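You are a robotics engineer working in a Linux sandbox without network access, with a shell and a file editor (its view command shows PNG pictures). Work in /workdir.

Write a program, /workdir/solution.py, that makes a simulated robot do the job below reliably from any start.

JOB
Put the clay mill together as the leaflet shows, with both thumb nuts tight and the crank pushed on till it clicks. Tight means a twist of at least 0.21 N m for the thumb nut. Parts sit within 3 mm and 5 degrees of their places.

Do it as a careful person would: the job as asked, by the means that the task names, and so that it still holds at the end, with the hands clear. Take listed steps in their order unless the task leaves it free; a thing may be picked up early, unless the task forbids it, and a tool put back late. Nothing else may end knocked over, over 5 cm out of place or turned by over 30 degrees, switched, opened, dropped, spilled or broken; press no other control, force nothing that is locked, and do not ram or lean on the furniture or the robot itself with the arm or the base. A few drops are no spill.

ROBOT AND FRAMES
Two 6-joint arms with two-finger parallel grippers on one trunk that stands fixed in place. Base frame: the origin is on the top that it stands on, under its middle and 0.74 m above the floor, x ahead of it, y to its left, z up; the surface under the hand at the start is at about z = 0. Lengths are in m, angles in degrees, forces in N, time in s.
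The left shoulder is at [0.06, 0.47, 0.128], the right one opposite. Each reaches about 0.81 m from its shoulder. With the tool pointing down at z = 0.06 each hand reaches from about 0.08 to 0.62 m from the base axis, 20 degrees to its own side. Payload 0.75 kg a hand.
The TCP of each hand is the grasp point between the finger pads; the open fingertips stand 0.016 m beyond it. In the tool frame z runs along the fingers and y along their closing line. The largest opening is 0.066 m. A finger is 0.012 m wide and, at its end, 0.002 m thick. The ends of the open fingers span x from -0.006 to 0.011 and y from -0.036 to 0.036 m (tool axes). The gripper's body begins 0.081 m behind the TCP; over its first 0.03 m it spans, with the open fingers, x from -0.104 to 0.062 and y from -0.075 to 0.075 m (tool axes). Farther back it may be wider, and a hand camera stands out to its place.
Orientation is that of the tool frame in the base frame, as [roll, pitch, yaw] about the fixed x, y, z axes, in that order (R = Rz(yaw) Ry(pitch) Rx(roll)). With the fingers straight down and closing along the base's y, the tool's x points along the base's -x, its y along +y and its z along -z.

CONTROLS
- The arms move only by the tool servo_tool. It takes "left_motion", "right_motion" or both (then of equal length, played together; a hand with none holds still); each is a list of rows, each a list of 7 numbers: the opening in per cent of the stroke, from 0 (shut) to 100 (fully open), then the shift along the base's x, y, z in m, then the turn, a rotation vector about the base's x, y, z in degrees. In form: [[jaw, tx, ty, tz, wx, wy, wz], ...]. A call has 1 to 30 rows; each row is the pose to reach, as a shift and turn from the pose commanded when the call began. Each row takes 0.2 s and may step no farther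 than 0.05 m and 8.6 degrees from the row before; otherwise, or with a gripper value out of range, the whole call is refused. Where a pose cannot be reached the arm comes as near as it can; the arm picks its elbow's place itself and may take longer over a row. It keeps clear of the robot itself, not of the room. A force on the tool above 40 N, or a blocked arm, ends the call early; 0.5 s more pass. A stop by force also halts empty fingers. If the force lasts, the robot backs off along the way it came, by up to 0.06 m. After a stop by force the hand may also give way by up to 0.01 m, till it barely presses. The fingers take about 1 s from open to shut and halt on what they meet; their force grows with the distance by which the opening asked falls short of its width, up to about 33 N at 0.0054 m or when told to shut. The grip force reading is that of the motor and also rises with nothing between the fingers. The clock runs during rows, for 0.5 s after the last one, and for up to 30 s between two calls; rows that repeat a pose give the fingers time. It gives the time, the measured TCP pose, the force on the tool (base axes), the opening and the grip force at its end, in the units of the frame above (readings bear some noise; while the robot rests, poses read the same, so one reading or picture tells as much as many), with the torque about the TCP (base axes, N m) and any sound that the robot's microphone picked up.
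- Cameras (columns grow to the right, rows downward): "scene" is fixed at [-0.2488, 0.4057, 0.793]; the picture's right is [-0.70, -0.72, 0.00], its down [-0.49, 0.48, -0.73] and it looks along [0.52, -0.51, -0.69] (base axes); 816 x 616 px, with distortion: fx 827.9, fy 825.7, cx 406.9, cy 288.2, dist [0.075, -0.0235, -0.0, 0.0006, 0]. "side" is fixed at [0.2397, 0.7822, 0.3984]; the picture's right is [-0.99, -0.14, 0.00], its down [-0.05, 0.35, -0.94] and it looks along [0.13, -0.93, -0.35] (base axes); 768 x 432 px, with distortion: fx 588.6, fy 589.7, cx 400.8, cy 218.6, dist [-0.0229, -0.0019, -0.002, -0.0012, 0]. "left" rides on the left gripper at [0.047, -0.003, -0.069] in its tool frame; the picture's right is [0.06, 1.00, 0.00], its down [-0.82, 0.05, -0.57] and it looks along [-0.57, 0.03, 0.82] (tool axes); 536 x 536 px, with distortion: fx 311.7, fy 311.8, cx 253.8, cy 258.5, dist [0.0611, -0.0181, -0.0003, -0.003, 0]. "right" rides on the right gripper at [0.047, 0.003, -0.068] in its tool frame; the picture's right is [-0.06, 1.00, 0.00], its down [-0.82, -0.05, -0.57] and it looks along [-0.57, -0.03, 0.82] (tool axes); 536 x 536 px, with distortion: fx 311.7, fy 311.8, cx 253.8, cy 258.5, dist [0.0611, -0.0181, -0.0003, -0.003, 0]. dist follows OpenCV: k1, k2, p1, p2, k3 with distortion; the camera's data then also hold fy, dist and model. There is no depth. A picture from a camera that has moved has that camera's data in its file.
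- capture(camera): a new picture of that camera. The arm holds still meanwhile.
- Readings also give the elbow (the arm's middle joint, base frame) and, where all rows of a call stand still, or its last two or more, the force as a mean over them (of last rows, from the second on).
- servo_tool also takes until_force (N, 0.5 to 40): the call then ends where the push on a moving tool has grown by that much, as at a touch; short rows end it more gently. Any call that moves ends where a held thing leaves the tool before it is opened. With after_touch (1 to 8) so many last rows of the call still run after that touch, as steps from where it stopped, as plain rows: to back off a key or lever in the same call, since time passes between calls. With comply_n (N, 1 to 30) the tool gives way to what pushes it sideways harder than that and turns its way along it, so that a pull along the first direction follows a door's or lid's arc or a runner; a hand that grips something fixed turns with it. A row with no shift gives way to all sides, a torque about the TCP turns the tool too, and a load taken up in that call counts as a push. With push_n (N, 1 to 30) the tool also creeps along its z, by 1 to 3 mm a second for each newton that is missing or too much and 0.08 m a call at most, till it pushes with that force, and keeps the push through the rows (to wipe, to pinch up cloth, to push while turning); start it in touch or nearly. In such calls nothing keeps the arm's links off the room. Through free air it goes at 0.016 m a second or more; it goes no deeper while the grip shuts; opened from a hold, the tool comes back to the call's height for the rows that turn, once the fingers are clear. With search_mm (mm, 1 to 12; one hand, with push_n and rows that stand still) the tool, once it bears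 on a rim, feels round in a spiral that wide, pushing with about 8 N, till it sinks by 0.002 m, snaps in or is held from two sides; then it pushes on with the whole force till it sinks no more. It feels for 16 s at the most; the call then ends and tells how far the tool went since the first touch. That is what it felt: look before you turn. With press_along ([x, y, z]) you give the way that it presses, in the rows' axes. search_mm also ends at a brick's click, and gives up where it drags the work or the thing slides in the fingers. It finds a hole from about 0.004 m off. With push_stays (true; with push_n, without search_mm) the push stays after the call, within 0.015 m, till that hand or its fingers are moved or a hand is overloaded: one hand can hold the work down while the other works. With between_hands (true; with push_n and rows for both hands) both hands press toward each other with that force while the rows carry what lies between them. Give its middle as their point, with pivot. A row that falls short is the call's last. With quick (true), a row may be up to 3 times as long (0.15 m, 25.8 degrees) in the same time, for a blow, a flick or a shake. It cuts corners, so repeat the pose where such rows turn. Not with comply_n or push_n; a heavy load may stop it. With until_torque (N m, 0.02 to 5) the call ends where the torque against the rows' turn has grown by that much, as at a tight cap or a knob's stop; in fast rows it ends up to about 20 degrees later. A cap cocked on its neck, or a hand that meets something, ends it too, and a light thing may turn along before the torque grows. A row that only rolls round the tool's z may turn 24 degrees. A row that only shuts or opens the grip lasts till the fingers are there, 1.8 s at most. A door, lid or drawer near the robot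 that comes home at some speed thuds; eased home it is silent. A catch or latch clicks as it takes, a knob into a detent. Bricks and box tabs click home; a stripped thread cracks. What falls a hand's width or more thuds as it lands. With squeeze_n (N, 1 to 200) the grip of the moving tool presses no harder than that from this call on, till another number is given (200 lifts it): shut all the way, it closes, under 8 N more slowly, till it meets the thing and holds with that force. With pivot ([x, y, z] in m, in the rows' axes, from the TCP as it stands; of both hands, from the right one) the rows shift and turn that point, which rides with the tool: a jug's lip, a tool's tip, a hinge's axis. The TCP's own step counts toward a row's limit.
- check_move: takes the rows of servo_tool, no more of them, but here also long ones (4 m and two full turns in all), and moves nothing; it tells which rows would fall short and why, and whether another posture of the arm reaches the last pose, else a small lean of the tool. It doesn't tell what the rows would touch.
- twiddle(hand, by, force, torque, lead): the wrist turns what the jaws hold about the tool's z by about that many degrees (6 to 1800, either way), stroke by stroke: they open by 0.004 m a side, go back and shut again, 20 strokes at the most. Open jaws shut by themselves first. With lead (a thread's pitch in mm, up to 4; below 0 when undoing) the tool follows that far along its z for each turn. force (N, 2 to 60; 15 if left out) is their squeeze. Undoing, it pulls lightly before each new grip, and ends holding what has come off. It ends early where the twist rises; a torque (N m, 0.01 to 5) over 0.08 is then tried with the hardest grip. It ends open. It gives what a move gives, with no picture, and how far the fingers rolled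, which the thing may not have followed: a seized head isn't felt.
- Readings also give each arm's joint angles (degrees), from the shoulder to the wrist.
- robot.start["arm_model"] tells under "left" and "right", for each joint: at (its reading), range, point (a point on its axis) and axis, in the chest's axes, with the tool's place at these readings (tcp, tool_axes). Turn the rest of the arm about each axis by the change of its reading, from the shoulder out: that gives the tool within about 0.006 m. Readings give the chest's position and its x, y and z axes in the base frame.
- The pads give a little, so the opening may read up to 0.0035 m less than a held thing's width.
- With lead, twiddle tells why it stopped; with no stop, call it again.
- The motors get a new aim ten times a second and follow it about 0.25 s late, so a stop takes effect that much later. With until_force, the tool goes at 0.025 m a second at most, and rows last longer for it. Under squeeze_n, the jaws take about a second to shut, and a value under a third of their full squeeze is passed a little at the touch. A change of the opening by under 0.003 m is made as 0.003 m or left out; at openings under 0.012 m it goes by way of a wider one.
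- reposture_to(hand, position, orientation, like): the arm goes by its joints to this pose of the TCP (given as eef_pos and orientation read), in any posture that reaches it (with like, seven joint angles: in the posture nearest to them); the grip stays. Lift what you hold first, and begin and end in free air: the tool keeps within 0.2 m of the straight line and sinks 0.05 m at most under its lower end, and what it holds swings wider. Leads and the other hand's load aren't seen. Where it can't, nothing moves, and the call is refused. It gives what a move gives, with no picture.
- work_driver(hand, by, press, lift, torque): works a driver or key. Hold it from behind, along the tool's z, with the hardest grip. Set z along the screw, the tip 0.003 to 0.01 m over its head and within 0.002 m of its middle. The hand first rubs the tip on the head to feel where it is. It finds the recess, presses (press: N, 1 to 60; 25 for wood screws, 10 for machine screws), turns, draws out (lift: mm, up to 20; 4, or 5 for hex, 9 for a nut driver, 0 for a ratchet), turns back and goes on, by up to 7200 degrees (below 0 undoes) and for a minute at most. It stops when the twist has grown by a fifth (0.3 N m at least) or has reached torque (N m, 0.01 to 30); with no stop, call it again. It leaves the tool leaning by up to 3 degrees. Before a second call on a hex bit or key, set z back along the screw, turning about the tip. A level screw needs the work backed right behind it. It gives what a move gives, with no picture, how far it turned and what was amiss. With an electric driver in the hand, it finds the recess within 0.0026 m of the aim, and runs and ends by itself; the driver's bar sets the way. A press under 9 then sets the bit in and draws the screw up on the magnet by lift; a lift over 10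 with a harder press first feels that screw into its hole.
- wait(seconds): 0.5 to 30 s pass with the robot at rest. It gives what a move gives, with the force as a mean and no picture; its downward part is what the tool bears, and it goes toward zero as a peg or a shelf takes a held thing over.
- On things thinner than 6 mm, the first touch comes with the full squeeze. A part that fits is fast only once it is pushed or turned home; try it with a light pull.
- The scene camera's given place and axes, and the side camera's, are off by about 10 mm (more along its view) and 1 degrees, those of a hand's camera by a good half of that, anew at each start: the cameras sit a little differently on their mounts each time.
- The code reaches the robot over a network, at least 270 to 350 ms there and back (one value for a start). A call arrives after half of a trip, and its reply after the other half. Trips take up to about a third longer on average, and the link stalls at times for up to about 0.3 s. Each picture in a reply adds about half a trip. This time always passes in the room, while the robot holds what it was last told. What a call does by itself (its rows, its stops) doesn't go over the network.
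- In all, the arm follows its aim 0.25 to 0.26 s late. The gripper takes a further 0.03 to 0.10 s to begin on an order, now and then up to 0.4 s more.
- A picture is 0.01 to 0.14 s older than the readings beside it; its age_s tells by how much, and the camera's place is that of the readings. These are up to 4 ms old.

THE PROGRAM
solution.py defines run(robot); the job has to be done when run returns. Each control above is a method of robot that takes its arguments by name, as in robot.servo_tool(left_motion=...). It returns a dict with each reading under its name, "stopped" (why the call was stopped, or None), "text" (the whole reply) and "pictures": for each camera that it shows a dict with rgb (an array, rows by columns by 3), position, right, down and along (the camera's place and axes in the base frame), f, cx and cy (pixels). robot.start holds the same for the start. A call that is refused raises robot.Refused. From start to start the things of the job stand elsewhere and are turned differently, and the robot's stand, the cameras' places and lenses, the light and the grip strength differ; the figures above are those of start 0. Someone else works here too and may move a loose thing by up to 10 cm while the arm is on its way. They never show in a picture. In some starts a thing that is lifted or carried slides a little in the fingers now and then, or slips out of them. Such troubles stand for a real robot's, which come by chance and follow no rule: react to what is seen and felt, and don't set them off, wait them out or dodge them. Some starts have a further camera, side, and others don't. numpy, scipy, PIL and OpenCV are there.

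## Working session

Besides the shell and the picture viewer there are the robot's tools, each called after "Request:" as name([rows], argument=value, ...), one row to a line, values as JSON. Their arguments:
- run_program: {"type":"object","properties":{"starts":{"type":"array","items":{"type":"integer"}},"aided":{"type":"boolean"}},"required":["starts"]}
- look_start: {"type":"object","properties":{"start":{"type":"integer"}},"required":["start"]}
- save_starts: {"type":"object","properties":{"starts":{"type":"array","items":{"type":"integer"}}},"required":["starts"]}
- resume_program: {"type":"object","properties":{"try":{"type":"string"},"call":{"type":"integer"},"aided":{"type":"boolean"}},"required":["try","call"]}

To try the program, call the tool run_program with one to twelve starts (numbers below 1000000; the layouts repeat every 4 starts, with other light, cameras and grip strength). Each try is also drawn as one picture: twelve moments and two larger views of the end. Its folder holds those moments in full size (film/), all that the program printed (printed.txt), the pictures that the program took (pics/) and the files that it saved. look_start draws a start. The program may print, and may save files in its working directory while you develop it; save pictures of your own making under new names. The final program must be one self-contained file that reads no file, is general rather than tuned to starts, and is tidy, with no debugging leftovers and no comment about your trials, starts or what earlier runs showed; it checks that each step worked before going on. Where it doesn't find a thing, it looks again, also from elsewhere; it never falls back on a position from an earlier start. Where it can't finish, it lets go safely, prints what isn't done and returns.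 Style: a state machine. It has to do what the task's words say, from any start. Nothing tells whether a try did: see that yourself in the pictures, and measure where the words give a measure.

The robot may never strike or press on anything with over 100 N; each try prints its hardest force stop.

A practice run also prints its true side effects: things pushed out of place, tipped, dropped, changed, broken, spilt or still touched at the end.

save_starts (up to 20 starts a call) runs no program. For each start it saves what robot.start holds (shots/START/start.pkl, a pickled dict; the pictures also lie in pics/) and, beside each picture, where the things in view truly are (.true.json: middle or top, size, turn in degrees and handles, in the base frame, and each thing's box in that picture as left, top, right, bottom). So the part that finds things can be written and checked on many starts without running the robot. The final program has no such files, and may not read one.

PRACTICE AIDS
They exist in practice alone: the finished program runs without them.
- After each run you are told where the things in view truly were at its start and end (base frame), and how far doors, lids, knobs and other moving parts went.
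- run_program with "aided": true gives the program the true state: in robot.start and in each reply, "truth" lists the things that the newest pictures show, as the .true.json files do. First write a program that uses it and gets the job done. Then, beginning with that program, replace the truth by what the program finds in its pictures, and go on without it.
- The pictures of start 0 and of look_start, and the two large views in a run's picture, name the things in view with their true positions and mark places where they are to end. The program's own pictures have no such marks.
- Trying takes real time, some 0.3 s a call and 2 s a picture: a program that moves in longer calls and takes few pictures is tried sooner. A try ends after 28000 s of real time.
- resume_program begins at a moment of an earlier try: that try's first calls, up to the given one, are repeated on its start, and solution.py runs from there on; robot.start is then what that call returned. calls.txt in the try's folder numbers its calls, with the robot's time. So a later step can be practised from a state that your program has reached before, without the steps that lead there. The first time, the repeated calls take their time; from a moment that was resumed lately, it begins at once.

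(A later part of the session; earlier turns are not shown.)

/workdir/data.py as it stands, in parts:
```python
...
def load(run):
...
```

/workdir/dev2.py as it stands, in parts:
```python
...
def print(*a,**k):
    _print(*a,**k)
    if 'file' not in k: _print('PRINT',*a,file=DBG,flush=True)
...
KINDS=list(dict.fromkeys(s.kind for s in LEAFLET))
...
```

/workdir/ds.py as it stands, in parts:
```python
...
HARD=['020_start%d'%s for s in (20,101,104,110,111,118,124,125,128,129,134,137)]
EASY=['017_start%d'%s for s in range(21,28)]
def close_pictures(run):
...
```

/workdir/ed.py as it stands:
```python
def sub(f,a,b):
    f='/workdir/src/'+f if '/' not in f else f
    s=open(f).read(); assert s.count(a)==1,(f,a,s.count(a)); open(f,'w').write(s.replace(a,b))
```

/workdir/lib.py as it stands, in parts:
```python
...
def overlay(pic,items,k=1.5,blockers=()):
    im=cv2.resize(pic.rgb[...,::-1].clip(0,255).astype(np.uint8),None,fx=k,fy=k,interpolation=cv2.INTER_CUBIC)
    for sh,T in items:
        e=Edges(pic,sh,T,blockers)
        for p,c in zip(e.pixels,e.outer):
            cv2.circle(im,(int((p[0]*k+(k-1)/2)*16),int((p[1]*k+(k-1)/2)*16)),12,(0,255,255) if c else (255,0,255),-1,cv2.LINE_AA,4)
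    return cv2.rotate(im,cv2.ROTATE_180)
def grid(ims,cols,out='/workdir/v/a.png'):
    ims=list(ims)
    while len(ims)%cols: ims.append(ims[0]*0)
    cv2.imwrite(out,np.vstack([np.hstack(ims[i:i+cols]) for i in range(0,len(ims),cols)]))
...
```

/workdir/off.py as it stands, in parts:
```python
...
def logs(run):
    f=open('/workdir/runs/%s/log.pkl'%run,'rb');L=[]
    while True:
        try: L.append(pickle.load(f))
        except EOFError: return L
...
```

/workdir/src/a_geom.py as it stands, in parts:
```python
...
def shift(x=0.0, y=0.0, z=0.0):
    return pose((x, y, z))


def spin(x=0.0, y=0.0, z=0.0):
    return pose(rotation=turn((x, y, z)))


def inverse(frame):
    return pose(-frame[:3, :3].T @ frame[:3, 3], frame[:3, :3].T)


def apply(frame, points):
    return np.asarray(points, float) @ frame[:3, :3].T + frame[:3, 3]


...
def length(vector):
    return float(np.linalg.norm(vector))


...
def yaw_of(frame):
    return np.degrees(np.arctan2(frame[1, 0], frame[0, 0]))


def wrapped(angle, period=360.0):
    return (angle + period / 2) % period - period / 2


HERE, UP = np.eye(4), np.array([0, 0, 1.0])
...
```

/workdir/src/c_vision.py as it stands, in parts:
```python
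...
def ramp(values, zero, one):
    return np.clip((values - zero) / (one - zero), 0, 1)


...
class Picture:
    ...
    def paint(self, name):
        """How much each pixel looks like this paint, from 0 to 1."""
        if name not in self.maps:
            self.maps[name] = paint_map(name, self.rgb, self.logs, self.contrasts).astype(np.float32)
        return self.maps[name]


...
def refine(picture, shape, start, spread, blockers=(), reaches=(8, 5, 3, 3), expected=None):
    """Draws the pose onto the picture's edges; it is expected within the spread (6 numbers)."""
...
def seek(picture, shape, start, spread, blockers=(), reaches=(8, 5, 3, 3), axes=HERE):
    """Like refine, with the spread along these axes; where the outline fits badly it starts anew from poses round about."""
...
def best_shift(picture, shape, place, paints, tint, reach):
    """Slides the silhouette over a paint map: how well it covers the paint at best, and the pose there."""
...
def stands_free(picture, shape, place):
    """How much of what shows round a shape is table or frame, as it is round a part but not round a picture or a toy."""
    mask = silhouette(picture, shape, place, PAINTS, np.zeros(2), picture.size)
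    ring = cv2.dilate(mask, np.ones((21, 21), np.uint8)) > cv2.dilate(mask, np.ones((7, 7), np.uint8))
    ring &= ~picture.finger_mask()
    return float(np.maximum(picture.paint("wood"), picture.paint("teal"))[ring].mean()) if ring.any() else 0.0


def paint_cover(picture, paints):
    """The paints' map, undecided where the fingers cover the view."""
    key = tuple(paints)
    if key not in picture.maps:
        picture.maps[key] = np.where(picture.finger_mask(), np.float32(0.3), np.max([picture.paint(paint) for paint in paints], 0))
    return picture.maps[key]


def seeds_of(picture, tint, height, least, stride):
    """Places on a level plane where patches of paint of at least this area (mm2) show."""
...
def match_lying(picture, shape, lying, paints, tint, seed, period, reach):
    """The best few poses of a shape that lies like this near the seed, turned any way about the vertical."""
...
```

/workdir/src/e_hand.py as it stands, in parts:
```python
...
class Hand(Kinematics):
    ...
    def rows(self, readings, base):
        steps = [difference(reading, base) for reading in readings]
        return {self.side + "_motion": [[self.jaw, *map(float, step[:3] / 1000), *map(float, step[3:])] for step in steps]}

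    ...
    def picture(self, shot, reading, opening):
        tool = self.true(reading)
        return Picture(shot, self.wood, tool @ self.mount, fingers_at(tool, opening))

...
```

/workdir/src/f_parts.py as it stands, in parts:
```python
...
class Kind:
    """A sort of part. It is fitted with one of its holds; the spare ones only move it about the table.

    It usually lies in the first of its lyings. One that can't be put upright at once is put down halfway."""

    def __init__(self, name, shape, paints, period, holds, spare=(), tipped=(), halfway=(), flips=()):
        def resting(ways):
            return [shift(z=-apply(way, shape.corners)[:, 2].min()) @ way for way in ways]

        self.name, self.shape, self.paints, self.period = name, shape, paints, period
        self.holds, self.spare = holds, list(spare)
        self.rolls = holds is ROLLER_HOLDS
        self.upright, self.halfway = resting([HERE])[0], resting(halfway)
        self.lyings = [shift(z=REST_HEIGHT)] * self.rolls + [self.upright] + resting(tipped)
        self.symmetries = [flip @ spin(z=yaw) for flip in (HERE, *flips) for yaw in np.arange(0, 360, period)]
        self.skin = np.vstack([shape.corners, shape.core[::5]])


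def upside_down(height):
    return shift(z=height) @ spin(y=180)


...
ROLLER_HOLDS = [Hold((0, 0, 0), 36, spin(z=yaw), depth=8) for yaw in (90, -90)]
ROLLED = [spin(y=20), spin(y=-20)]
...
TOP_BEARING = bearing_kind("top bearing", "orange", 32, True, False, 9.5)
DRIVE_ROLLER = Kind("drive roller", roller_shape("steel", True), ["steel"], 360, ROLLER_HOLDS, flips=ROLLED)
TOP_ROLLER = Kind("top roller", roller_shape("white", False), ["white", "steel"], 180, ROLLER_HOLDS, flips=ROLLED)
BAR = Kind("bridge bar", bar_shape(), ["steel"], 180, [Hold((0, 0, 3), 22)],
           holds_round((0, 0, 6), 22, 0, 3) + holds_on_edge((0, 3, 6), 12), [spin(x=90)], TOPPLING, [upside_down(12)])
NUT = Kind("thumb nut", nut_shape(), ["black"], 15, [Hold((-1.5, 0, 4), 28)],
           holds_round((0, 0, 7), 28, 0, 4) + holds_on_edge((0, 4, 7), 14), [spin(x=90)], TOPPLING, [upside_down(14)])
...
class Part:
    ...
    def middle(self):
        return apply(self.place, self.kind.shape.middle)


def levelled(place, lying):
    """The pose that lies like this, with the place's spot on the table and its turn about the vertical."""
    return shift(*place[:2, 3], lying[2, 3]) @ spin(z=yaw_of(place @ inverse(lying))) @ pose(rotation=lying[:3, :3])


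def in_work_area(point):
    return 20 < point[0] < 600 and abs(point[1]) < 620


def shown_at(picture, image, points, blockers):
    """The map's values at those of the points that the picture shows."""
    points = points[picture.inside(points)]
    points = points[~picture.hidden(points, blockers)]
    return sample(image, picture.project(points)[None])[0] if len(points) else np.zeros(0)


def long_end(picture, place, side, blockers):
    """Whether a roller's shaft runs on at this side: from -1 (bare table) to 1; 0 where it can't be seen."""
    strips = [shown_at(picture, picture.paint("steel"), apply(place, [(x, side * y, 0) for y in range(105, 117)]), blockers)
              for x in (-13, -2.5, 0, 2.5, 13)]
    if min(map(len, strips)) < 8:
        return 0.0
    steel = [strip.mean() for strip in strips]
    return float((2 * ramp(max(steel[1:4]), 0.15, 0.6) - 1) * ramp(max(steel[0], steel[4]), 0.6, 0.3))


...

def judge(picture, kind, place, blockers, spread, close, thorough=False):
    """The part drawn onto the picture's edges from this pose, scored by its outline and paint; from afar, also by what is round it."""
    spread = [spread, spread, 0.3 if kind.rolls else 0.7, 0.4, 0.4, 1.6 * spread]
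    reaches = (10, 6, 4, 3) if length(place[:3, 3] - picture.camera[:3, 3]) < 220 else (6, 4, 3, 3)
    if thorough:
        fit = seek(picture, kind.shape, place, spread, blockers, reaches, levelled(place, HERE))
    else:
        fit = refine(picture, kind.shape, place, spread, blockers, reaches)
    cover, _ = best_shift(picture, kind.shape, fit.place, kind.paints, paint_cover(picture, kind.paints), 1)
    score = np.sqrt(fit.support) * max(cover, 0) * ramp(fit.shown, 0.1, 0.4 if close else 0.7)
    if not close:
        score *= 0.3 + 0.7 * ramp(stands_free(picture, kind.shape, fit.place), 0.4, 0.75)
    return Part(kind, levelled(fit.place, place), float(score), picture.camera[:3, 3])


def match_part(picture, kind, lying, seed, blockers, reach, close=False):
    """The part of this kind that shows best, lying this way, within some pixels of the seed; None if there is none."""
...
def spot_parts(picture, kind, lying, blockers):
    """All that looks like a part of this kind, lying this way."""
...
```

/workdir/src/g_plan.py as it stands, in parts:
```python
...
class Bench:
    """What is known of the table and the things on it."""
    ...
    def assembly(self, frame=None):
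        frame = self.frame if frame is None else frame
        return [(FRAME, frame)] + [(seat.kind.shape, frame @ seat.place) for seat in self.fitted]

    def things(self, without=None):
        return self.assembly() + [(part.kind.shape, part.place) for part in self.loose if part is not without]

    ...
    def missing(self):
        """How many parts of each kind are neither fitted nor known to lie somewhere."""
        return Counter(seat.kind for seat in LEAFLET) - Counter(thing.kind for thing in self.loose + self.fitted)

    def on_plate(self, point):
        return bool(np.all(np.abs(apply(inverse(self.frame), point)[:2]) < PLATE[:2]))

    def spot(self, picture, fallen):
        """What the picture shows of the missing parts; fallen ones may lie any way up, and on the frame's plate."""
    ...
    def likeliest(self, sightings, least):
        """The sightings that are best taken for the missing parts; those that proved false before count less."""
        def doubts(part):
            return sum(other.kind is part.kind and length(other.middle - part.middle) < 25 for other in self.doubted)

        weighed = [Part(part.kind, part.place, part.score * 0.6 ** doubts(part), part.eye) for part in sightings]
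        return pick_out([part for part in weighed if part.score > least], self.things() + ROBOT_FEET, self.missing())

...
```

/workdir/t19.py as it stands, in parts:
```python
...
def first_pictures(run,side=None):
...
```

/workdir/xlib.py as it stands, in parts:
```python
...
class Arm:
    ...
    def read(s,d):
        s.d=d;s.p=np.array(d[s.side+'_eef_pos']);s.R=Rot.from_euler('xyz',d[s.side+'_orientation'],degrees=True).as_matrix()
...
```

View /workdir/v/a.png

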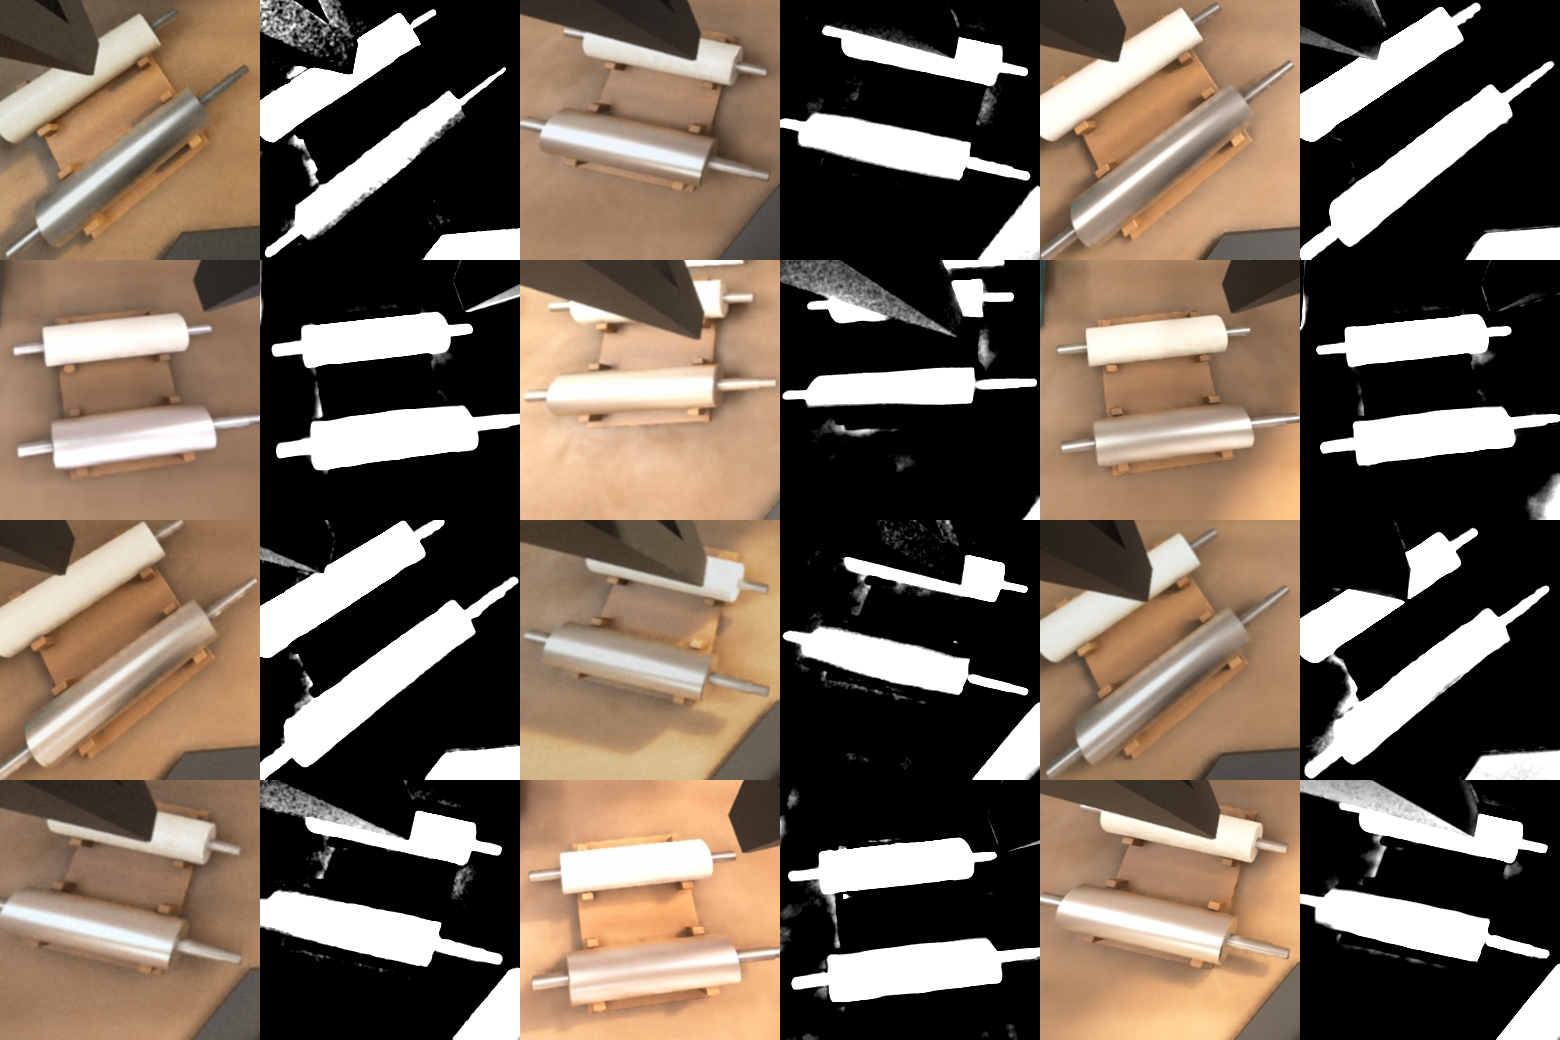

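```bash
cd /workdir; cat > b1.py <<'E'
from ds import *
import ds,sys
G=spot_parts.__globals__
def gather(run):
    J,tr,P=first_pictures(run);b=Bench(J.hands,J.bench.frame);rows=[]
    for ip,p in enumerate(P):
        for kind in KINDS:
            lying=kind.lyings[0];reach,eye=kind.shape.reach,p.camera[:3,3];height=apply(lying,kind.shape.middle)[2];tint=paint_cover(p,kind.paints)
            for seed in seeds_of(p,paint_cover(p,kind.paints[:1]),height,0.25*reach**2,max(45,2*reach)):
                if in_work_area(seed) and length(seed-eye)<560:
                    ms=match_lying(p,kind.shape,lying,kind.paints,tint,seed,kind.period,int(8+0.6*reach*p.focal[0]/length(seed-eye)))
                    for cover,place in ms:
                        if cover>0.2:
                            sp=[6,6,0.3 if kind.rolls else 0.7,.4,.4,9.6];re=(10,6,4,3) if length(place[:3,3]-eye)<220 else (6,4,3,3)
                            f=refine(p,kind.shape,place,sp,b.things(),re);c=best_shift(p,kind.shape,f.place,kind.paints,tint,1)[0]
                            mid=apply(f.place,kind.shape.middle)
                            if c<0.2 or f.shown<0.2 or not in_work_area(mid) or b.on_plate(mid): continue
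                            d=min([length(apply(T,kind.shape.middle)[:2]-mid[:2]) for n,T in tr if n==kind.name],default=999)
                            other=min([(length(apply(T,SH[n].middle)[:2]-mid[:2]),n) for n,T in tr])
                            rows.append(dict(run=run,pic=ip,name=p.name,kind=kind.name,place=levelled(f.place,place),mid=mid,support=f.support,shown=f.shown,cover=c,free=stands_free(p,kind.shape,f.place),d=d,other=other,dist=length(mid-eye),seed=tuple(seed)))
    return rows
if __name__=='__main__':
    k=int(sys.argv[1]);rows=[r for run in (HARD+EASY)[k::2] for r in gather(run)];pickle.dump(rows,open('b1_%d.pkl'%k,'wb'))
E
export OPENBLAS_NUM_THREADS=1; (python b1.py 0 & python b1.py 1; wait); cat > b2.py <<'E'
import pickle,numpy as np
R=pickle.load(open('b1_0.pkl','rb'))+pickle.load(open('b1_1.pkl','rb'))
np.set_printoptions(precision=2,suppress=True,linewidth=200)
for k in dict.fromkeys(r['kind'] for r in R):
    best={}
    for r in R:
        if r['kind']==k and r['d']<8 and r['shown']>0.6:
            key=(r['run'],r['pic'],tuple(np.round(r['mid'][:2]/40)))
            if key not in best or r['support']*r['cover']>best[key]['support']*best[key]['cover']: best[key]=r
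    T=list(best.values())
    print(k,len(T),*[(n,np.percentile([r[n] for r in T],[3,15,50,85])) for n in('support','cover','free')])
    F=[r for r in R if r['kind']==k and r['d']>25 and r['shown']>0.5 and r['other'][0]>45]
    F.sort(key=lambda r:-r['support']**.5*r['cover']);seen=[]
    for r in F:
        if len(seen)<4 and not any(np.linalg.norm(r['mid']-s)<40 for s in seen):
            seen.append(r['mid']);print('     false',r['run'],r['name'],r['mid'].round(),*['%s %.2f'%(n,r[n]) for n in('support','cover','free','shown')])
E
python b2.py
```

```text
drive roller 64 ('support', array([0.24, 0.33, 0.44, 0.65])) ('cover', array([0.59, 0.63, 0.73, 0.83])) ('free', array([0.52, 0.66, 0.84, 0.96]))
     false 020_start111 076_left [548. 238.  26.] support 0.57 cover 0.54 free 0.59 shown 0.52
     false 017_start23 079_left [597. 296.  26.] support 0.45 cover 0.61 free 0.63 shown 0.91
     false 017_start25 071_left [ 161. -408.   26.] support 0.40 cover 0.61 free 0.42 shown 1.00
     false 017_start25 068_left [576. -62.  26.] support 0.39 cover 0.56 free 0.67 shown 1.00
middle bearing 255 ('support', array([0.24, 0.49, 0.83, 0.93])) ('cover', array([0.44, 0.61, 0.85, 0.96])) ('free', array([0.8 , 0.93, 1.  , 1.  ]))
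     false 020_start118 049_right [ 202. -272.   19.] support 0.58 cover 0.73 free 0.81 shown 0.75
     false 020_start128 047_right [ 321. -390.   19.] support 0.46 cover 0.81 free 0.77 shown 0.90
     false 020_start137 048_right [ 257. -378.   19.] support 0.49 cover 0.74 free 0.84 shown 0.89
     false 020_start104 037_right [ 591. -236.   19.] support 0.47 cover 0.74 free 0.62 shown 1.00
top roller 77 ('support', array([0.15, 0.75, 0.84, 0.92])) ('cover', array([0.53, 0.59, 0.94, 0.96])) ('free', array([0.51, 0.63, 0.84, 0.96]))
     false 020_start111 076_left [551. 227.  26.] support 0.58 cover 0.56 free 0.59 shown 0.61
     false 020_start129 078_left [598. 260.  26.] support 0.47 cover 0.59 free 0.63 shown 0.89
     false 020_start125 070_left [ 156. -406.   26.] support 0.39 cover 0.62 free 0.40 shown 1.00
     false 020_start104 037_right [ 578. -184.   26.] support 0.39 cover 0.57 free 0.68 shown 1.00
top bearing 196 ('support', array([0.33, 0.81, 0.94, 0.98])) ('cover', array([0.57, 0.75, 0.97, 0.99])) ('free', array([0.8 , 0.96, 1.  , 1.  ]))
     false 020_start128 042_right [ 240. -346.   16.] support 0.48 cover 0.68 free 0.34 shown 1.00
     false 020_start104 045_right [ 279. -407.   16.] support 0.45 cover 0.69 free 0.31 shown 1.00
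     false 017_start21 072_left [ 250. -281.   16.] support 0.48 cover 0.63 free 0.66 shown 1.00
     false 017_start27 043_right [ 285. -339.   16.] support 0.47 cover 0.60 free 0.60 shown 1.00
bridge bar 329 ('support', array([0.21, 0.37, 0.64, 0.82])) ('cover', array([0.51, 0.63, 0.8 , 0.91])) ('free', array([0.91, 0.96, 1.  , 1.  ]))
     false 020_start125 065_left [579.  34.   6.] support 0.66 cover 0.68 free 0.86 shown 0.65
     false 020_start125 041_right [ 181. -264.    6.] support 0.47 cover 0.80 free 0.74 shown 1.00
     false 017_start21 082_left [357. 513.   6.] support 0.60 cover 0.70 free 0.77 shown 0.94
     false 020_start110 027_right [111. 281.   6.] support 0.47 cover 0.79 free 0.96 shown 0.51
thumb nut 245 ('support', array([0.86, 0.94, 0.98, 1.  ])) ('cover', array([0.6 , 0.73, 0.88, 0.92])) ('free', array([0.82, 1.  , 1.  , 1.  ]))
     false 020_start104 069_left [36. 14.  7.] support 0.44 cover 0.63 free 0.58 shown 0.56
     false 020_start128 082_left [431. 575.   7.] support 0.43 cover 0.64 free 0.52 shown 0.90
     false 020_start128 071_left [ 246. -306.    7.] support 0.58 cover 0.51 free 0.85 shown 0.88
     false 020_start128 087_left [ 98. 382.   7.] support 0.43 cover 0.59 free 0.84 shown 0.70
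feed guide 90 ('support', array([0.31, 0.88, 0.95, 0.98])) ('cover', array([0.6 , 0.73, 0.9 , 0.97])) ('free', array([0.79, 0.96, 1.  , 1.  ]))
     false 020_start110 073_left [  92. -277.    9.] support 0.51 cover 0.72 free 0.66 shown 0.88
     false 020_start125 059_left [591. 248.   9.] support 0.49 cover 0.63 free 0.61 shown 1.00
     false 020_start129 080_left [562. 209.   9.] support 0.50 cover 0.57 free 0.56 shown 0.87
     false 020_start134 074_left [ 183. -277.    9.] support 0.43 cover 0.61 free 0.72 shown 0.63
crank 142 ('support', array([0.33, 0.8 , 0.89, 0.94])) ('cover', array([0.44, 0.59, 0.85, 0.9 ])) ('free', array([0.95, 1.  , 1.  , 1.  ]))
     false 020_start104 084_left [283. 434.  10.] support 0.23 cover 0.54 free 0.79 shown 1.00
     false 020_start104 063_left [285. 552.  10.] support 0.32 cover 0.44 free 0.82 shown 0.88
     false 020_start104 063_left [286. 494.  10.] support 0.23 cover 0.48 free 0.76 shown 1.00
     false 020_start128 060_left [438. 367.  10.] support 0.30 cover 0.33 free 1.00 shown 1.00
brass bearing 335 ('support', array([0.31, 0.53, 0.82, 0.92])) ('cover', array([0.42, 0.58, 0.81, 0.9 ])) ('free', array([0.86, 0.96, 1.  , 1.  ]))
     false 020_start129 085_left [429. 584.  11.] support 0.35 cover 0.45 free 1.00 shown 0.61
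     false 017_start21 082_left [355. 533.  11.] support 0.32 cover 0.38 free 0.72 shown 0.71
     false 020_start124 084_left [427. 490.  11.] support 0.22 cover 0.45 free 0.93 shown 1.00
     false 017_start21 082_left [354. 485.  11.] support 0.26 cover 0.29 free 0.80 shown 1.00
```

```bash
cd /workdir; cat > b3.py <<'E'
from ds import *
R=pickle.load(open('b1_0.pkl','rb'))+pickle.load(open('b1_1.pkl','rb'))
def strip(picture,place,ys,blockers):
    strips=[shown_at(picture,picture.paint("steel"),apply(place,[(x,y,0) for y in ys]),blockers) for x in (-13,-2.5,0,2.5,13)]
    if min(map(len,strips))<8: return 0.0
    steel=[s.mean() for s in strips]
    return float((2*ramp(max(steel[1:4]),0.15,0.6)-1)*ramp(max(steel[0],steel[4]),0.6,0.3))
out=[]
for run in HARD+EASY:
    J,tr,P=first_pictures(run);B=J.bench.assembly();best={}
    for r in R:
        if r['run']==run and 'roller' in r['kind']:
            key=(r['kind'],r['pic'],r['seed'])
            if key not in best or r['support']**.5*r['cover']>best[key]['support']**.5*best[key]['cover']: best[key]=r
    for r in best.values():
        p=P[r['pic']];T=r['place']
        body=apply(T,[(x,y,0) for x in range(-13,14,2) for y in range(-50,51,10)]);light=shown_at(p,p.logs[...,2].copy(),body,B)
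        r['sheen']=np.ptp(np.percentile(light,[10,90])) if len(light)>40 else -1
        r['shafts']=[strip(p,T,s*np.arange(76,92),B) for s in(1,-1)];r['long']=[strip(p,T,s*np.arange(105,117),B) for s in(1,-1)]
        r['is']=[n for n,U in tr if 'roller' in n and length(U[:2,3]-T[:2,3])<10 and abs(U[:3,1]@T[:3,1])>.99]
        out.append(r)
pickle.dump(out,open('b3.pkl','wb'))
E
OPENBLAS_NUM_THREADS=1 python b3.py; cat > b4.py <<'E'
import pickle,numpy as np
R=pickle.load(open('b3.pkl','rb'));np.set_printoptions(precision=2,suppress=True,linewidth=200)
for kind in('drive roller','top roller'):
  for truth in(['drive roller'],['top roller'],[]):
    T=[r for r in R if r['kind']==kind and r['is']==truth and r['shown']>.6 and r['cover']>.4]
    T=list({(r['run'],r['pic'],tuple(np.round(r['mid'][:2]/30))):r for r in T}.values())
    q=[0,3,15,50,85,97,100]
    print(kind,'on',truth,len(T))
    for n,v in(('sheen',[r['sheen'] for r in T if r['sheen']>=0]),('shafts',[sum(r['shafts']) for r in T]),('long',[max(r['long']) for r in T]),('cover',[r['cover'] for r in T]),('support',[r['support'] for r in T])): print('    ',n,np.percentile(v,q))
    if not truth:
        for r in sorted(T,key=lambda r:-sum(r['shafts'])*r['cover'])[:5]: print('       ',r['run'],r['name'],r['mid'].round(),r['other'][1],round(r['other'][0]),np.array(r['shafts']),round(r['cover'],2),round(r['support'],2))
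E
python b4.py
```

```text
drive roller on ['drive roller'] 63
     sheen [0.16 0.25 0.31 0.4  0.63 0.83 1.13]
     shafts [0. 0. 1. 2. 2. 2. 2.]
     long [-1.   -0.61  0.    1.    1.    1.    1.  ]
     cover [0.55 0.57 0.65 0.73 0.83 0.84 0.85]
     support [0.23 0.28 0.33 0.41 0.66 0.74 0.78]
drive roller on ['top roller'] 67
     sheen [0.   0.   0.04 0.09 0.19 0.29 0.32]
     shafts [0.   0.   0.94 2.   2.   2.   2.  ]
     long [-1.   -1.   -1.    0.    0.    0.    0.37]
     cover [0.49 0.51 0.78 0.92 0.94 0.95 0.96]
     support [0.4  0.67 0.71 0.79 0.86 0.88 0.9 ]
drive roller on [] 179
     sheen [0.03 0.04 0.1  0.26 0.46 0.69 1.41]
     shafts [-2.   -2.   -2.   -1.    0.    0.22  1.18]
     long [-1. -1. -1.  0.  0.  1.  1.]
     cover [0.4  0.41 0.47 0.54 0.59 0.67 0.75]
     support [0.09 0.16 0.21 0.29 0.37 0.45 0.6 ]
        020_start129 041_right [ 188. -332.   26.] drive roller 15 [0. 1.] 0.67 0.44
        017_start26 070_left [ 438. -320.   26.] feed guide 20 [0.18 1.  ] 0.53 0.31
        017_start21 043_right [ 184. -346.   26.] drive roller 29 [0. 1.] 0.59 0.31
        017_start22 071_left [ 117. -252.   26.] drive roller 12 [0.69 0.  ] 0.75 0.29
        020_start134 074_left [ 109. -236.   26.] drive roller 11 [-0.    0.37] 0.69 0.33
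top roller on ['drive roller'] 61
     sheen [0.16 0.25 0.31 0.4  0.63 0.88 1.13]
     shafts [0. 0. 1. 2. 2. 2. 2.]
     long [-1.  0.  0.  1.  1.  1.  1.]
     cover [0.57 0.61 0.66 0.74 0.82 0.83 0.84]
     support [0.22 0.27 0.31 0.42 0.63 0.71 0.82]
top roller on ['top roller'] 70
     sheen [0.   0.   0.04 0.09 0.22 0.29 0.31]
     shafts [0.   0.   0.32 2.   2.   2.   2.  ]
     long [-1.   -1.   -1.    0.    0.    0.    0.37]
     cover [0.51 0.54 0.77 0.94 0.97 0.97 0.98]
     support [0.4  0.56 0.78 0.85 0.92 0.95 0.97]
top roller on [] 235
     sheen [0.   0.05 0.11 0.3  0.47 0.75 0.95]
     shafts [-2.   -2.   -2.   -1.    0.    0.3   1.06]
     long [-1.   -1.   -1.    0.    0.    0.69  1.  ]
     cover [0.4  0.41 0.46 0.53 0.59 0.68 0.84]
     support [0.09 0.13 0.23 0.3  0.39 0.47 0.61]
        020_start134 045_right [ 201. -234.   26.] top roller 12 [0.   0.96] 0.84 0.55
        017_start25 042_right [ 191. -319.   26.] drive roller 2 [1.   0.06] 0.68 0.35
        017_start22 071_left [ 117. -257.   26.] drive roller 17 [0. 1.] 0.7 0.3
        017_start26 044_right [ 201. -235.   26.] top roller 13 [0.   0.81] 0.78 0.38
        020_start101 040_right [ 185. -346.   26.] drive roller 28 [1. 0.] 0.51 0.2
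```

```bash
cd /workdir; python - <<'E'
from ed import sub
f='f_parts.py'
s=open('src/f_parts.py').read()
a=s.index('def long_end(');b=s.index('def judge(')
s=s[:a]+'''def shaft_at(picture, place, reach, blockers):
    """Whether a thin shaft shows this far along a roller's axis: from -1 (bare table) to 1; 0 where it can't be seen."""
    strips = [shown_at(picture, picture.paint("steel"), apply(place, [(x, reach + y, 0) for y in range(-6, 7)]), blockers)
              for x in (-13, -2.5, 0, 2.5, 13)]
    if min(map(len, strips)) < 8:
        return 0.0
    steel = [strip.mean() for strip in strips]
    return float((2 * ramp(max(steel[1:4]), 0.15, 0.6) - 1) * ramp(max(steel[0], steel[4]), 0.6, 0.3))


def told_apart(picture, part, blockers):
    """The steel roller shines in bands, and has a long end: weighs a roller's score and turns it the right way."""
    body = apply(part.place, [(x, y, 0) for x in range(-13, 14, 2) for y in range(-50, 51, 10)])
    light = shown_at(picture, picture.logs[..., 2].copy(), body, blockers)
    sheen = ramp(np.ptp(np.percentile(light, [10, 90])), 0.18, 0.32) if len(light) > 40 else 0.5
    short_end, long_end = (shaft_at(picture, part.place, reach, blockers) for reach in (111, -111))
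    steely = np.clip(0.15 + 0.75 * sheen + 0.6 * max(short_end, long_end), 0.1, 1)
    if part.kind is TOP_ROLLER:
        part.score *= 1.1 - steely
        return part
    part.score *= steely * (0.9 + 0.1 * abs(long_end - short_end))
    if long_end < short_end - 0.1:
        part.place = part.place @ spin(z=180)
    return part


'''+s[b:]
open('src/f_parts.py','w').write(s)
sub(f,'''    score = np.sqrt(fit.support) * max(cover, 0) * ramp(fit.shown, 0.1, 0.4 if close else 0.7)
    if not close:
''','''    score = np.sqrt(fit.support / kind.clarity) * max(cover, 0) * ramp(fit.shown, 0.1, 0.4 if close else 0.7)
    if kind.rolls and not close:
        score *= 0.35 + 0.65 * ramp(sum(shaft_at(picture, fit.place, reach, blockers) for reach in (84, -84)), 0, 1.2)
    elif not close:
''')
sub(f,'halfway=(), flips=()):','halfway=(), flips=(), clarity=1.0):')
sub(f,'self.holds, self.spare = holds, list(spare)','self.holds, self.spare, self.clarity = holds, list(spare), clarity')
sub(f,'["steel"], 360, ROLLER_HOLDS, flips=ROLLED)','["steel"], 360, ROLLER_HOLDS, flips=ROLLED, clarity=0.5)')
sub(f,'TOPPLING, [upside_down(12)])','TOPPLING, [upside_down(12)], clarity=0.85)')
sub(f,'''is put down halfway."""''','''is put down halfway.
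    Its clarity is the share of its outline that shows at best: bright steel mirrors the table."""''')
E
cat > b5.py <<'E'
from ds import *
def far(run):
    J,tr,P=first_pictures(run);b=Bench(J.hands,J.bench.frame);S=[q for p in P for q in b.spot(p,False)]
    got=b.likeliest(S,0.3);res=[]
    for q in got:
        d,T=min([(length(apply(T,q.kind.shape.middle)[:2]-q.middle[:2]),T) for n,T in tr if n==q.kind.name],key=lambda x:x[0])
        res.append((run,q.kind.name,q.score,d,wrapped(yaw_of(q.place)-yaw_of(T),q.kind.period if q.kind is not NUT else 1)))
    b.loose=got;return res,[k.name for k in b.missing()]
def near(run):
    J,C=close_pictures(run);rng=np.random.default_rng(1);res=[]
    for how,part,p in C:
        k=part.kind;T=shift(*rng.normal(0,2,2))@part.place@spin(z=rng.normal(0,2))
        if how=='hover':
            q=match_part(p,k,T,apply(T,k.shape.middle),J.bench.things(part),60,close=True)
            res.append((run,p.name,how,k.name,q.score if q else 0,(inverse(part.place)@q.place)[:2,3] if q else np.array([99,99]),wrapped(yaw_of(q.place)-yaw_of(part.place),k.period) if q else 0));last=q
        elif last:
            spread=[2,0.05,1,0.2,0.2,1] if k.rolls else [2,2,0.7,0.4,0.4,3];f=seek(p,k.shape,last.place,spread,axes=levelled(last.place,HERE))
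            res.append((run,p.name,how,k.name,f.support,(inverse(part.place)@f.place)[:2,3],wrapped(yaw_of(f.place)-yaw_of(part.place),k.period)))
    return res
if __name__=='__main__':
    k=int(sys.argv[1]);pickle.dump(([far(r) for r in (HARD+EASY)[k::2]] if 'f' in sys.argv[2] else [],[x for r in HARD[k::2] for x in near(r)] if 'n' in sys.argv[2] else []),open('b5_%d.pkl'%k,'wb'))
E
cat > b6.py <<'E'
import pickle,numpy as np
np.set_printoptions(precision=2,suppress=True,linewidth=200)
A,B=[pickle.load(open('b5_%d.pkl'%k,'rb')) for k in (0,1)];F=A[0]+B[0];N=A[1]+B[1]
print('missing',[(f[0][0][0],f[1]) for f in F if f[1]]);F=[x for f in F for x in f[0]]
for k in dict.fromkeys(x[1] for x in F):
    X=[x for x in F if x[1]==k];print('%-15s'%k,'far score',np.percentile([x[2] for x in X],[0,10,50,100]),'d',np.percentile([x[3] for x in X],[50,90]),'bad',[(x[0][4:],round(x[2],2),round(x[3]),round(x[4])) for x in X if x[3]>8 or abs(x[4])>10])
for how in('hover','near'):
  for k in dict.fromkeys(x[3] for x in N):
    X=[x for x in N if x[3]==k and x[2]==how];e=np.array([x[5] for x in X]);g=np.abs(e).max(1)<4
    print('%-5s %-15s'%(how,k),len(X),np.percentile([x[4] for x in X],[0,10,50,100]),'err',e[g].mean(0),e[g].std(0),'bad',[(x[0][9:],x[1][:3],round(x[4],2),x[5].round(),round(x[6])) for x in X if np.abs(x[5]).max()>4 or (abs(x[6])>5 and 'nut' not in k)])
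E
export OPENBLAS_NUM_THREADS=1; (python b5.py 0 fn & python b5.py 1 fn; wait); python b6.py
```

```text
missing []
feed guide      far score [0.92 0.92 0.95 0.98] d [0.9  3.15] bad []
crank           far score [0.83 0.84 0.88 0.92] d [1.03 2.61] bad []
top roller      far score [0.79 0.81 0.87 0.93] d [0.98 2.51] bad []
top bearing     far score [0.91 0.95 0.97 0.98] d [1.3  2.38] bad []
thumb nut       far score [0.77 0.89 0.92 0.95] d [1.59 3.38] bad []
middle bearing  far score [0.75 0.82 0.91 0.98] d [0.89 2.04] bad []
bridge bar      far score [0.74 0.87 0.91 0.99] d [1.15 8.27] bad [('start104', 0.87, 9, 0), ('start124', 0.87, 10, 0), ('start128', 0.87, 9, 0), ('start21', 0.88, 9, 0), ('start101', 0.87, 8, 0)]
brass bearing   far score [0.78 0.82 0.87 0.93] d [1.02 1.51] bad []
drive roller    far score [0.34 0.51 0.88 1.14] d [1.32 2.93] bad []
hover bridge bar      24 [0.68 0.74 0.85 0.96] err [-0.11  0.04] [0.97 0.95] bad [('111', '173', 0.83, array([ 4., -1.]), 1)]
hover top bearing     24 [0.54 0.65 0.88 0.95] err [ 0.03 -0.24] [1.32 0.67] bad []
hover middle bearing  20 [0.74 0.77 0.9  0.99] err [-0.09 -0.46] [0.81 0.99] bad []
hover thumb nut       24 [0.   0.53 0.7  0.9 ] err [-0.01 -0.13] [0.94 0.99] bad [('111', '160', 0, array([99, 99]), 0)]
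hover feed guide      12 [0.7  0.73 0.78 0.84] err [-0.55  0.54] [1.65 0.61] bad []
hover drive roller    12 [0.25 0.36 0.64 0.87] err [0.53 0.28] [1.96 0.77] bad []
hover top roller      12 [0.2  0.77 0.81 0.87] err [ 0.79 -0.56] [1.06 0.27] bad []
hover crank           12 [0.38 0.42 0.54 0.75] err [-1.01  0.22] [1.15 0.38] bad []
hover brass bearing   16 [0.53 0.74 0.76 0.8 ] err [-0.02 -0.7 ] [1.08 1.64] bad []
near  bridge bar      24 [0.77 0.82 0.86 0.94] err [-0.07 -0.03] [1.01 1.03] bad [('111', '176', 0.85, array([ 5., -1.]), 1)]
near  top bearing     24 [0.72 0.79 0.87 0.96] err [ 0.06 -0.31] [1.4  0.82] bad []
near  middle bearing  20 [0.   0.82 0.94 0.98] err [-0.01 -0.53] [0.89 1.1 ] bad []
near  thumb nut       23 [0.49 0.64 0.79 0.87] err [-0.01 -0.21] [0.92 0.95] bad []
near  feed guide      12 [0.87 0.88 0.91 0.95] err [-0.65  0.77] [1.63 0.64] bad []
near  drive roller    12 [0.17 0.28 0.41 0.65] err [0.18 0.17] [1.6  0.67] bad [('124', '173', 0.52, array([-4.,  2.]), 0)]
near  top roller      12 [0.36 0.77 0.91 0.98] err [ 0.92 -0.55] [1.04 0.27] bad []
near  crank           12 [0.79 0.79 0.84 0.92] err [-1.04  0.38] [1.1  0.38] bad []
near  brass bearing   16 [0.63 0.73 0.75 0.8 ] err [-0.07 -0.68] [1.23 1.81] bad []
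```

```bash
cd /workdir; cat > b7.py <<'E'
from ds import *
A,B=[pickle.load(open('b5_%d.pkl'%k,'rb')) for k in (0,1)];F=[x for f in A[0]+B[0] for x in f[0]];N=A[1]+B[1]
print([(x[0],round(x[2],2)) for x in F if x[2]<0.65])
W=[x for x in N if x[4]<(0.4 if x[2]=='hover' else 0.3) and 'roller' in x[3] or (x[3]=='crank' and x[4]<0.4)];ims=[]
for x in W[:8]:
    J,C=close_pictures(x[0]);how,part,p=[c for c in C if c[2].name==x[1]][0];print(x[:5])
    ims+=[overlay(p,[(part.kind.shape,part.place)],0.7),cv2.resize(cv2.rotate(cv2.cvtColor((255*paint_cover(p,part.kind.paints)).astype(np.uint8),cv2.COLOR_GRAY2BGR),cv2.ROTATE_180),None,fx=.7,fy=.7)]
grid(ims,4)
E
OPENBLAS_NUM_THREADS=1 python b7.py
```

```text
[('020_start20', np.float64(0.34)), ('020_start104', np.float64(0.63)), ('020_start134', np.float64(0.52)), ('017_start24', np.float64(0.65)), ('017_start26', np.float64(0.46))]
('020_start20', '171_right', 'hover', 'drive roller', np.float64(0.24620826115170366))
('020_start20', '175_right', 'near', 'drive roller', 0.1674710435042353)
('020_start20', '181_right', 'hover', 'top roller', np.float64(0.19747014709681243))
('020_start134', '239_right', 'hover', 'crank', 0.3842316483706148)
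('020_start125', '206_right', 'hover', 'drive roller', np.float64(0.3473643906119403))
('020_start125', '209_right', 'near', 'drive roller', 0.2711858531047751)
```

View /workdir/v/a.png

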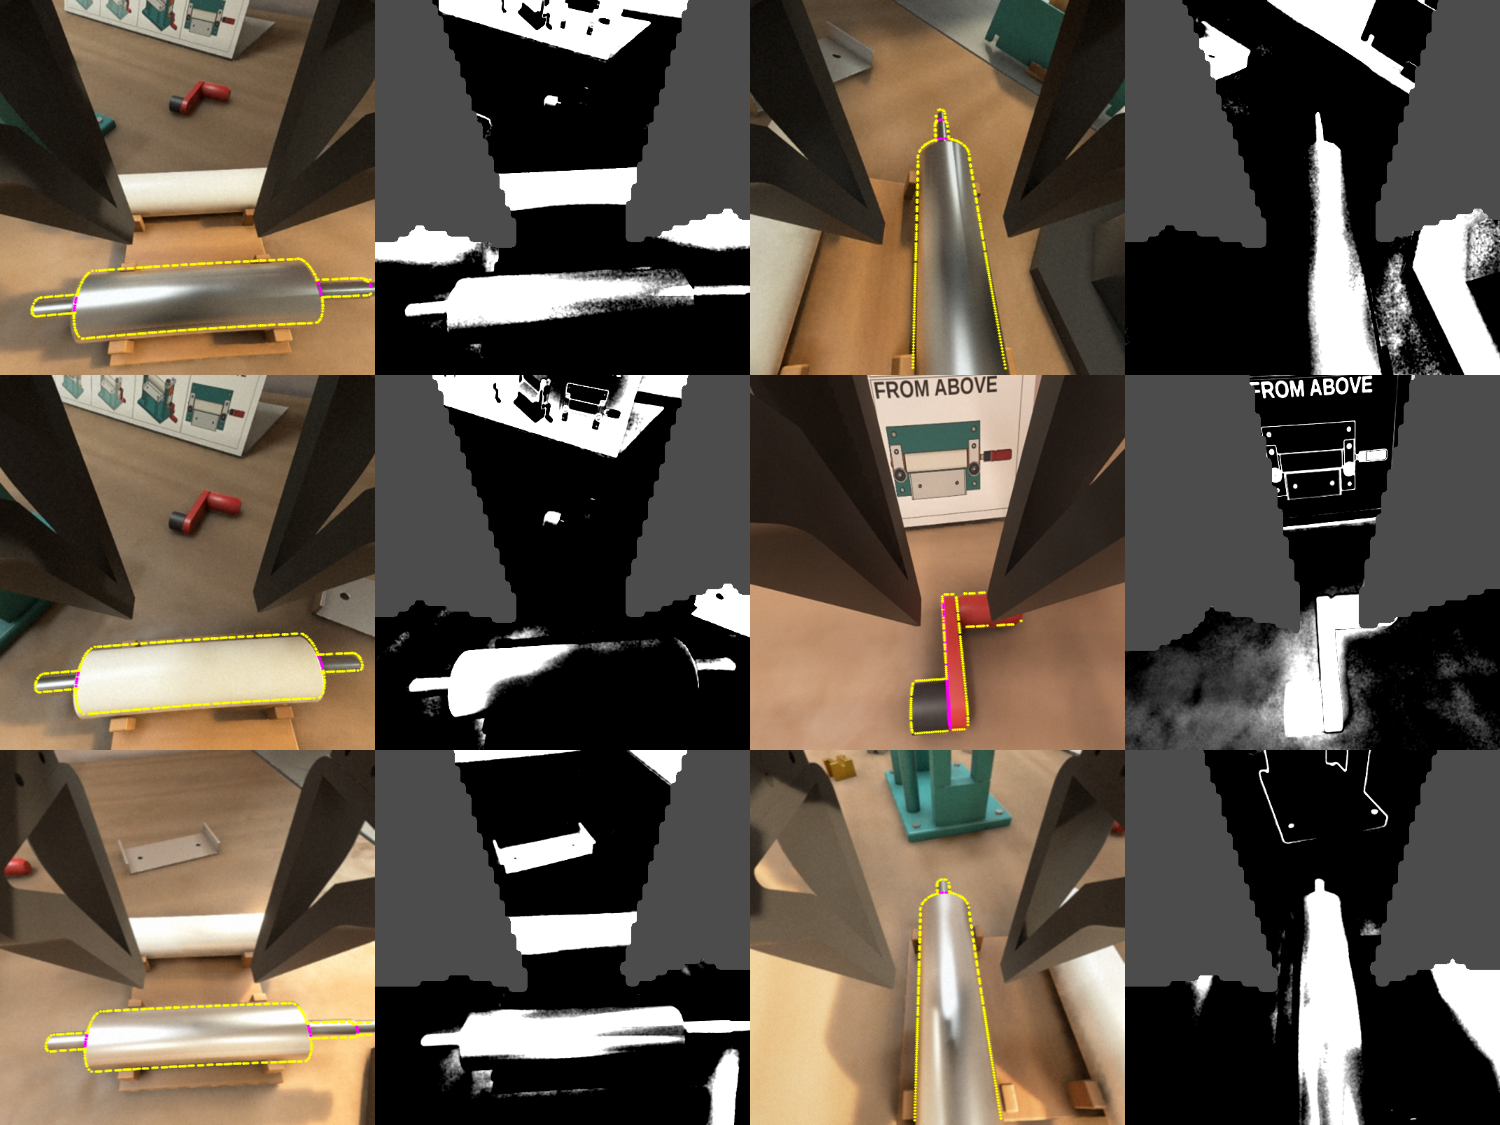

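```bash
cd /workdir; cat > b8.py <<'E'
from ds import *
ims=[]
for run,name in(('020_start20','181_right'),('020_start125','206_right'),('020_start134','239_right'),('020_start104','173'),('020_start111','173')):
    J,C=close_pictures(run);c=[c for c in C if c[2].name.startswith(name)] or [c for c in C if c[1].kind is TOP_ROLLER];how,part,p=c[0]
    r,b,l=cv2.split(p.logs)
    def m(x,lo,hi): return cv2.applyColorMap((255*ramp(x,lo,hi)).astype(np.uint8),cv2.COLORMAP_JET)
    ims+=[cv2.resize(cv2.rotate(i,cv2.ROTATE_180),None,fx=.55,fy=.55) for i in (p.rgb[...,::-1].astype(np.uint8),m(b-r,-.5,.5),m(l,-1,1),m(p.contrasts[...,1]-p.contrasts[...,0],-.3,.3),m(p.paint('steel'),0,1))]
grid(ims,5)
E
OPENBLAS_NUM_THREADS=1 python b8.py
```

```text
(no output)
```

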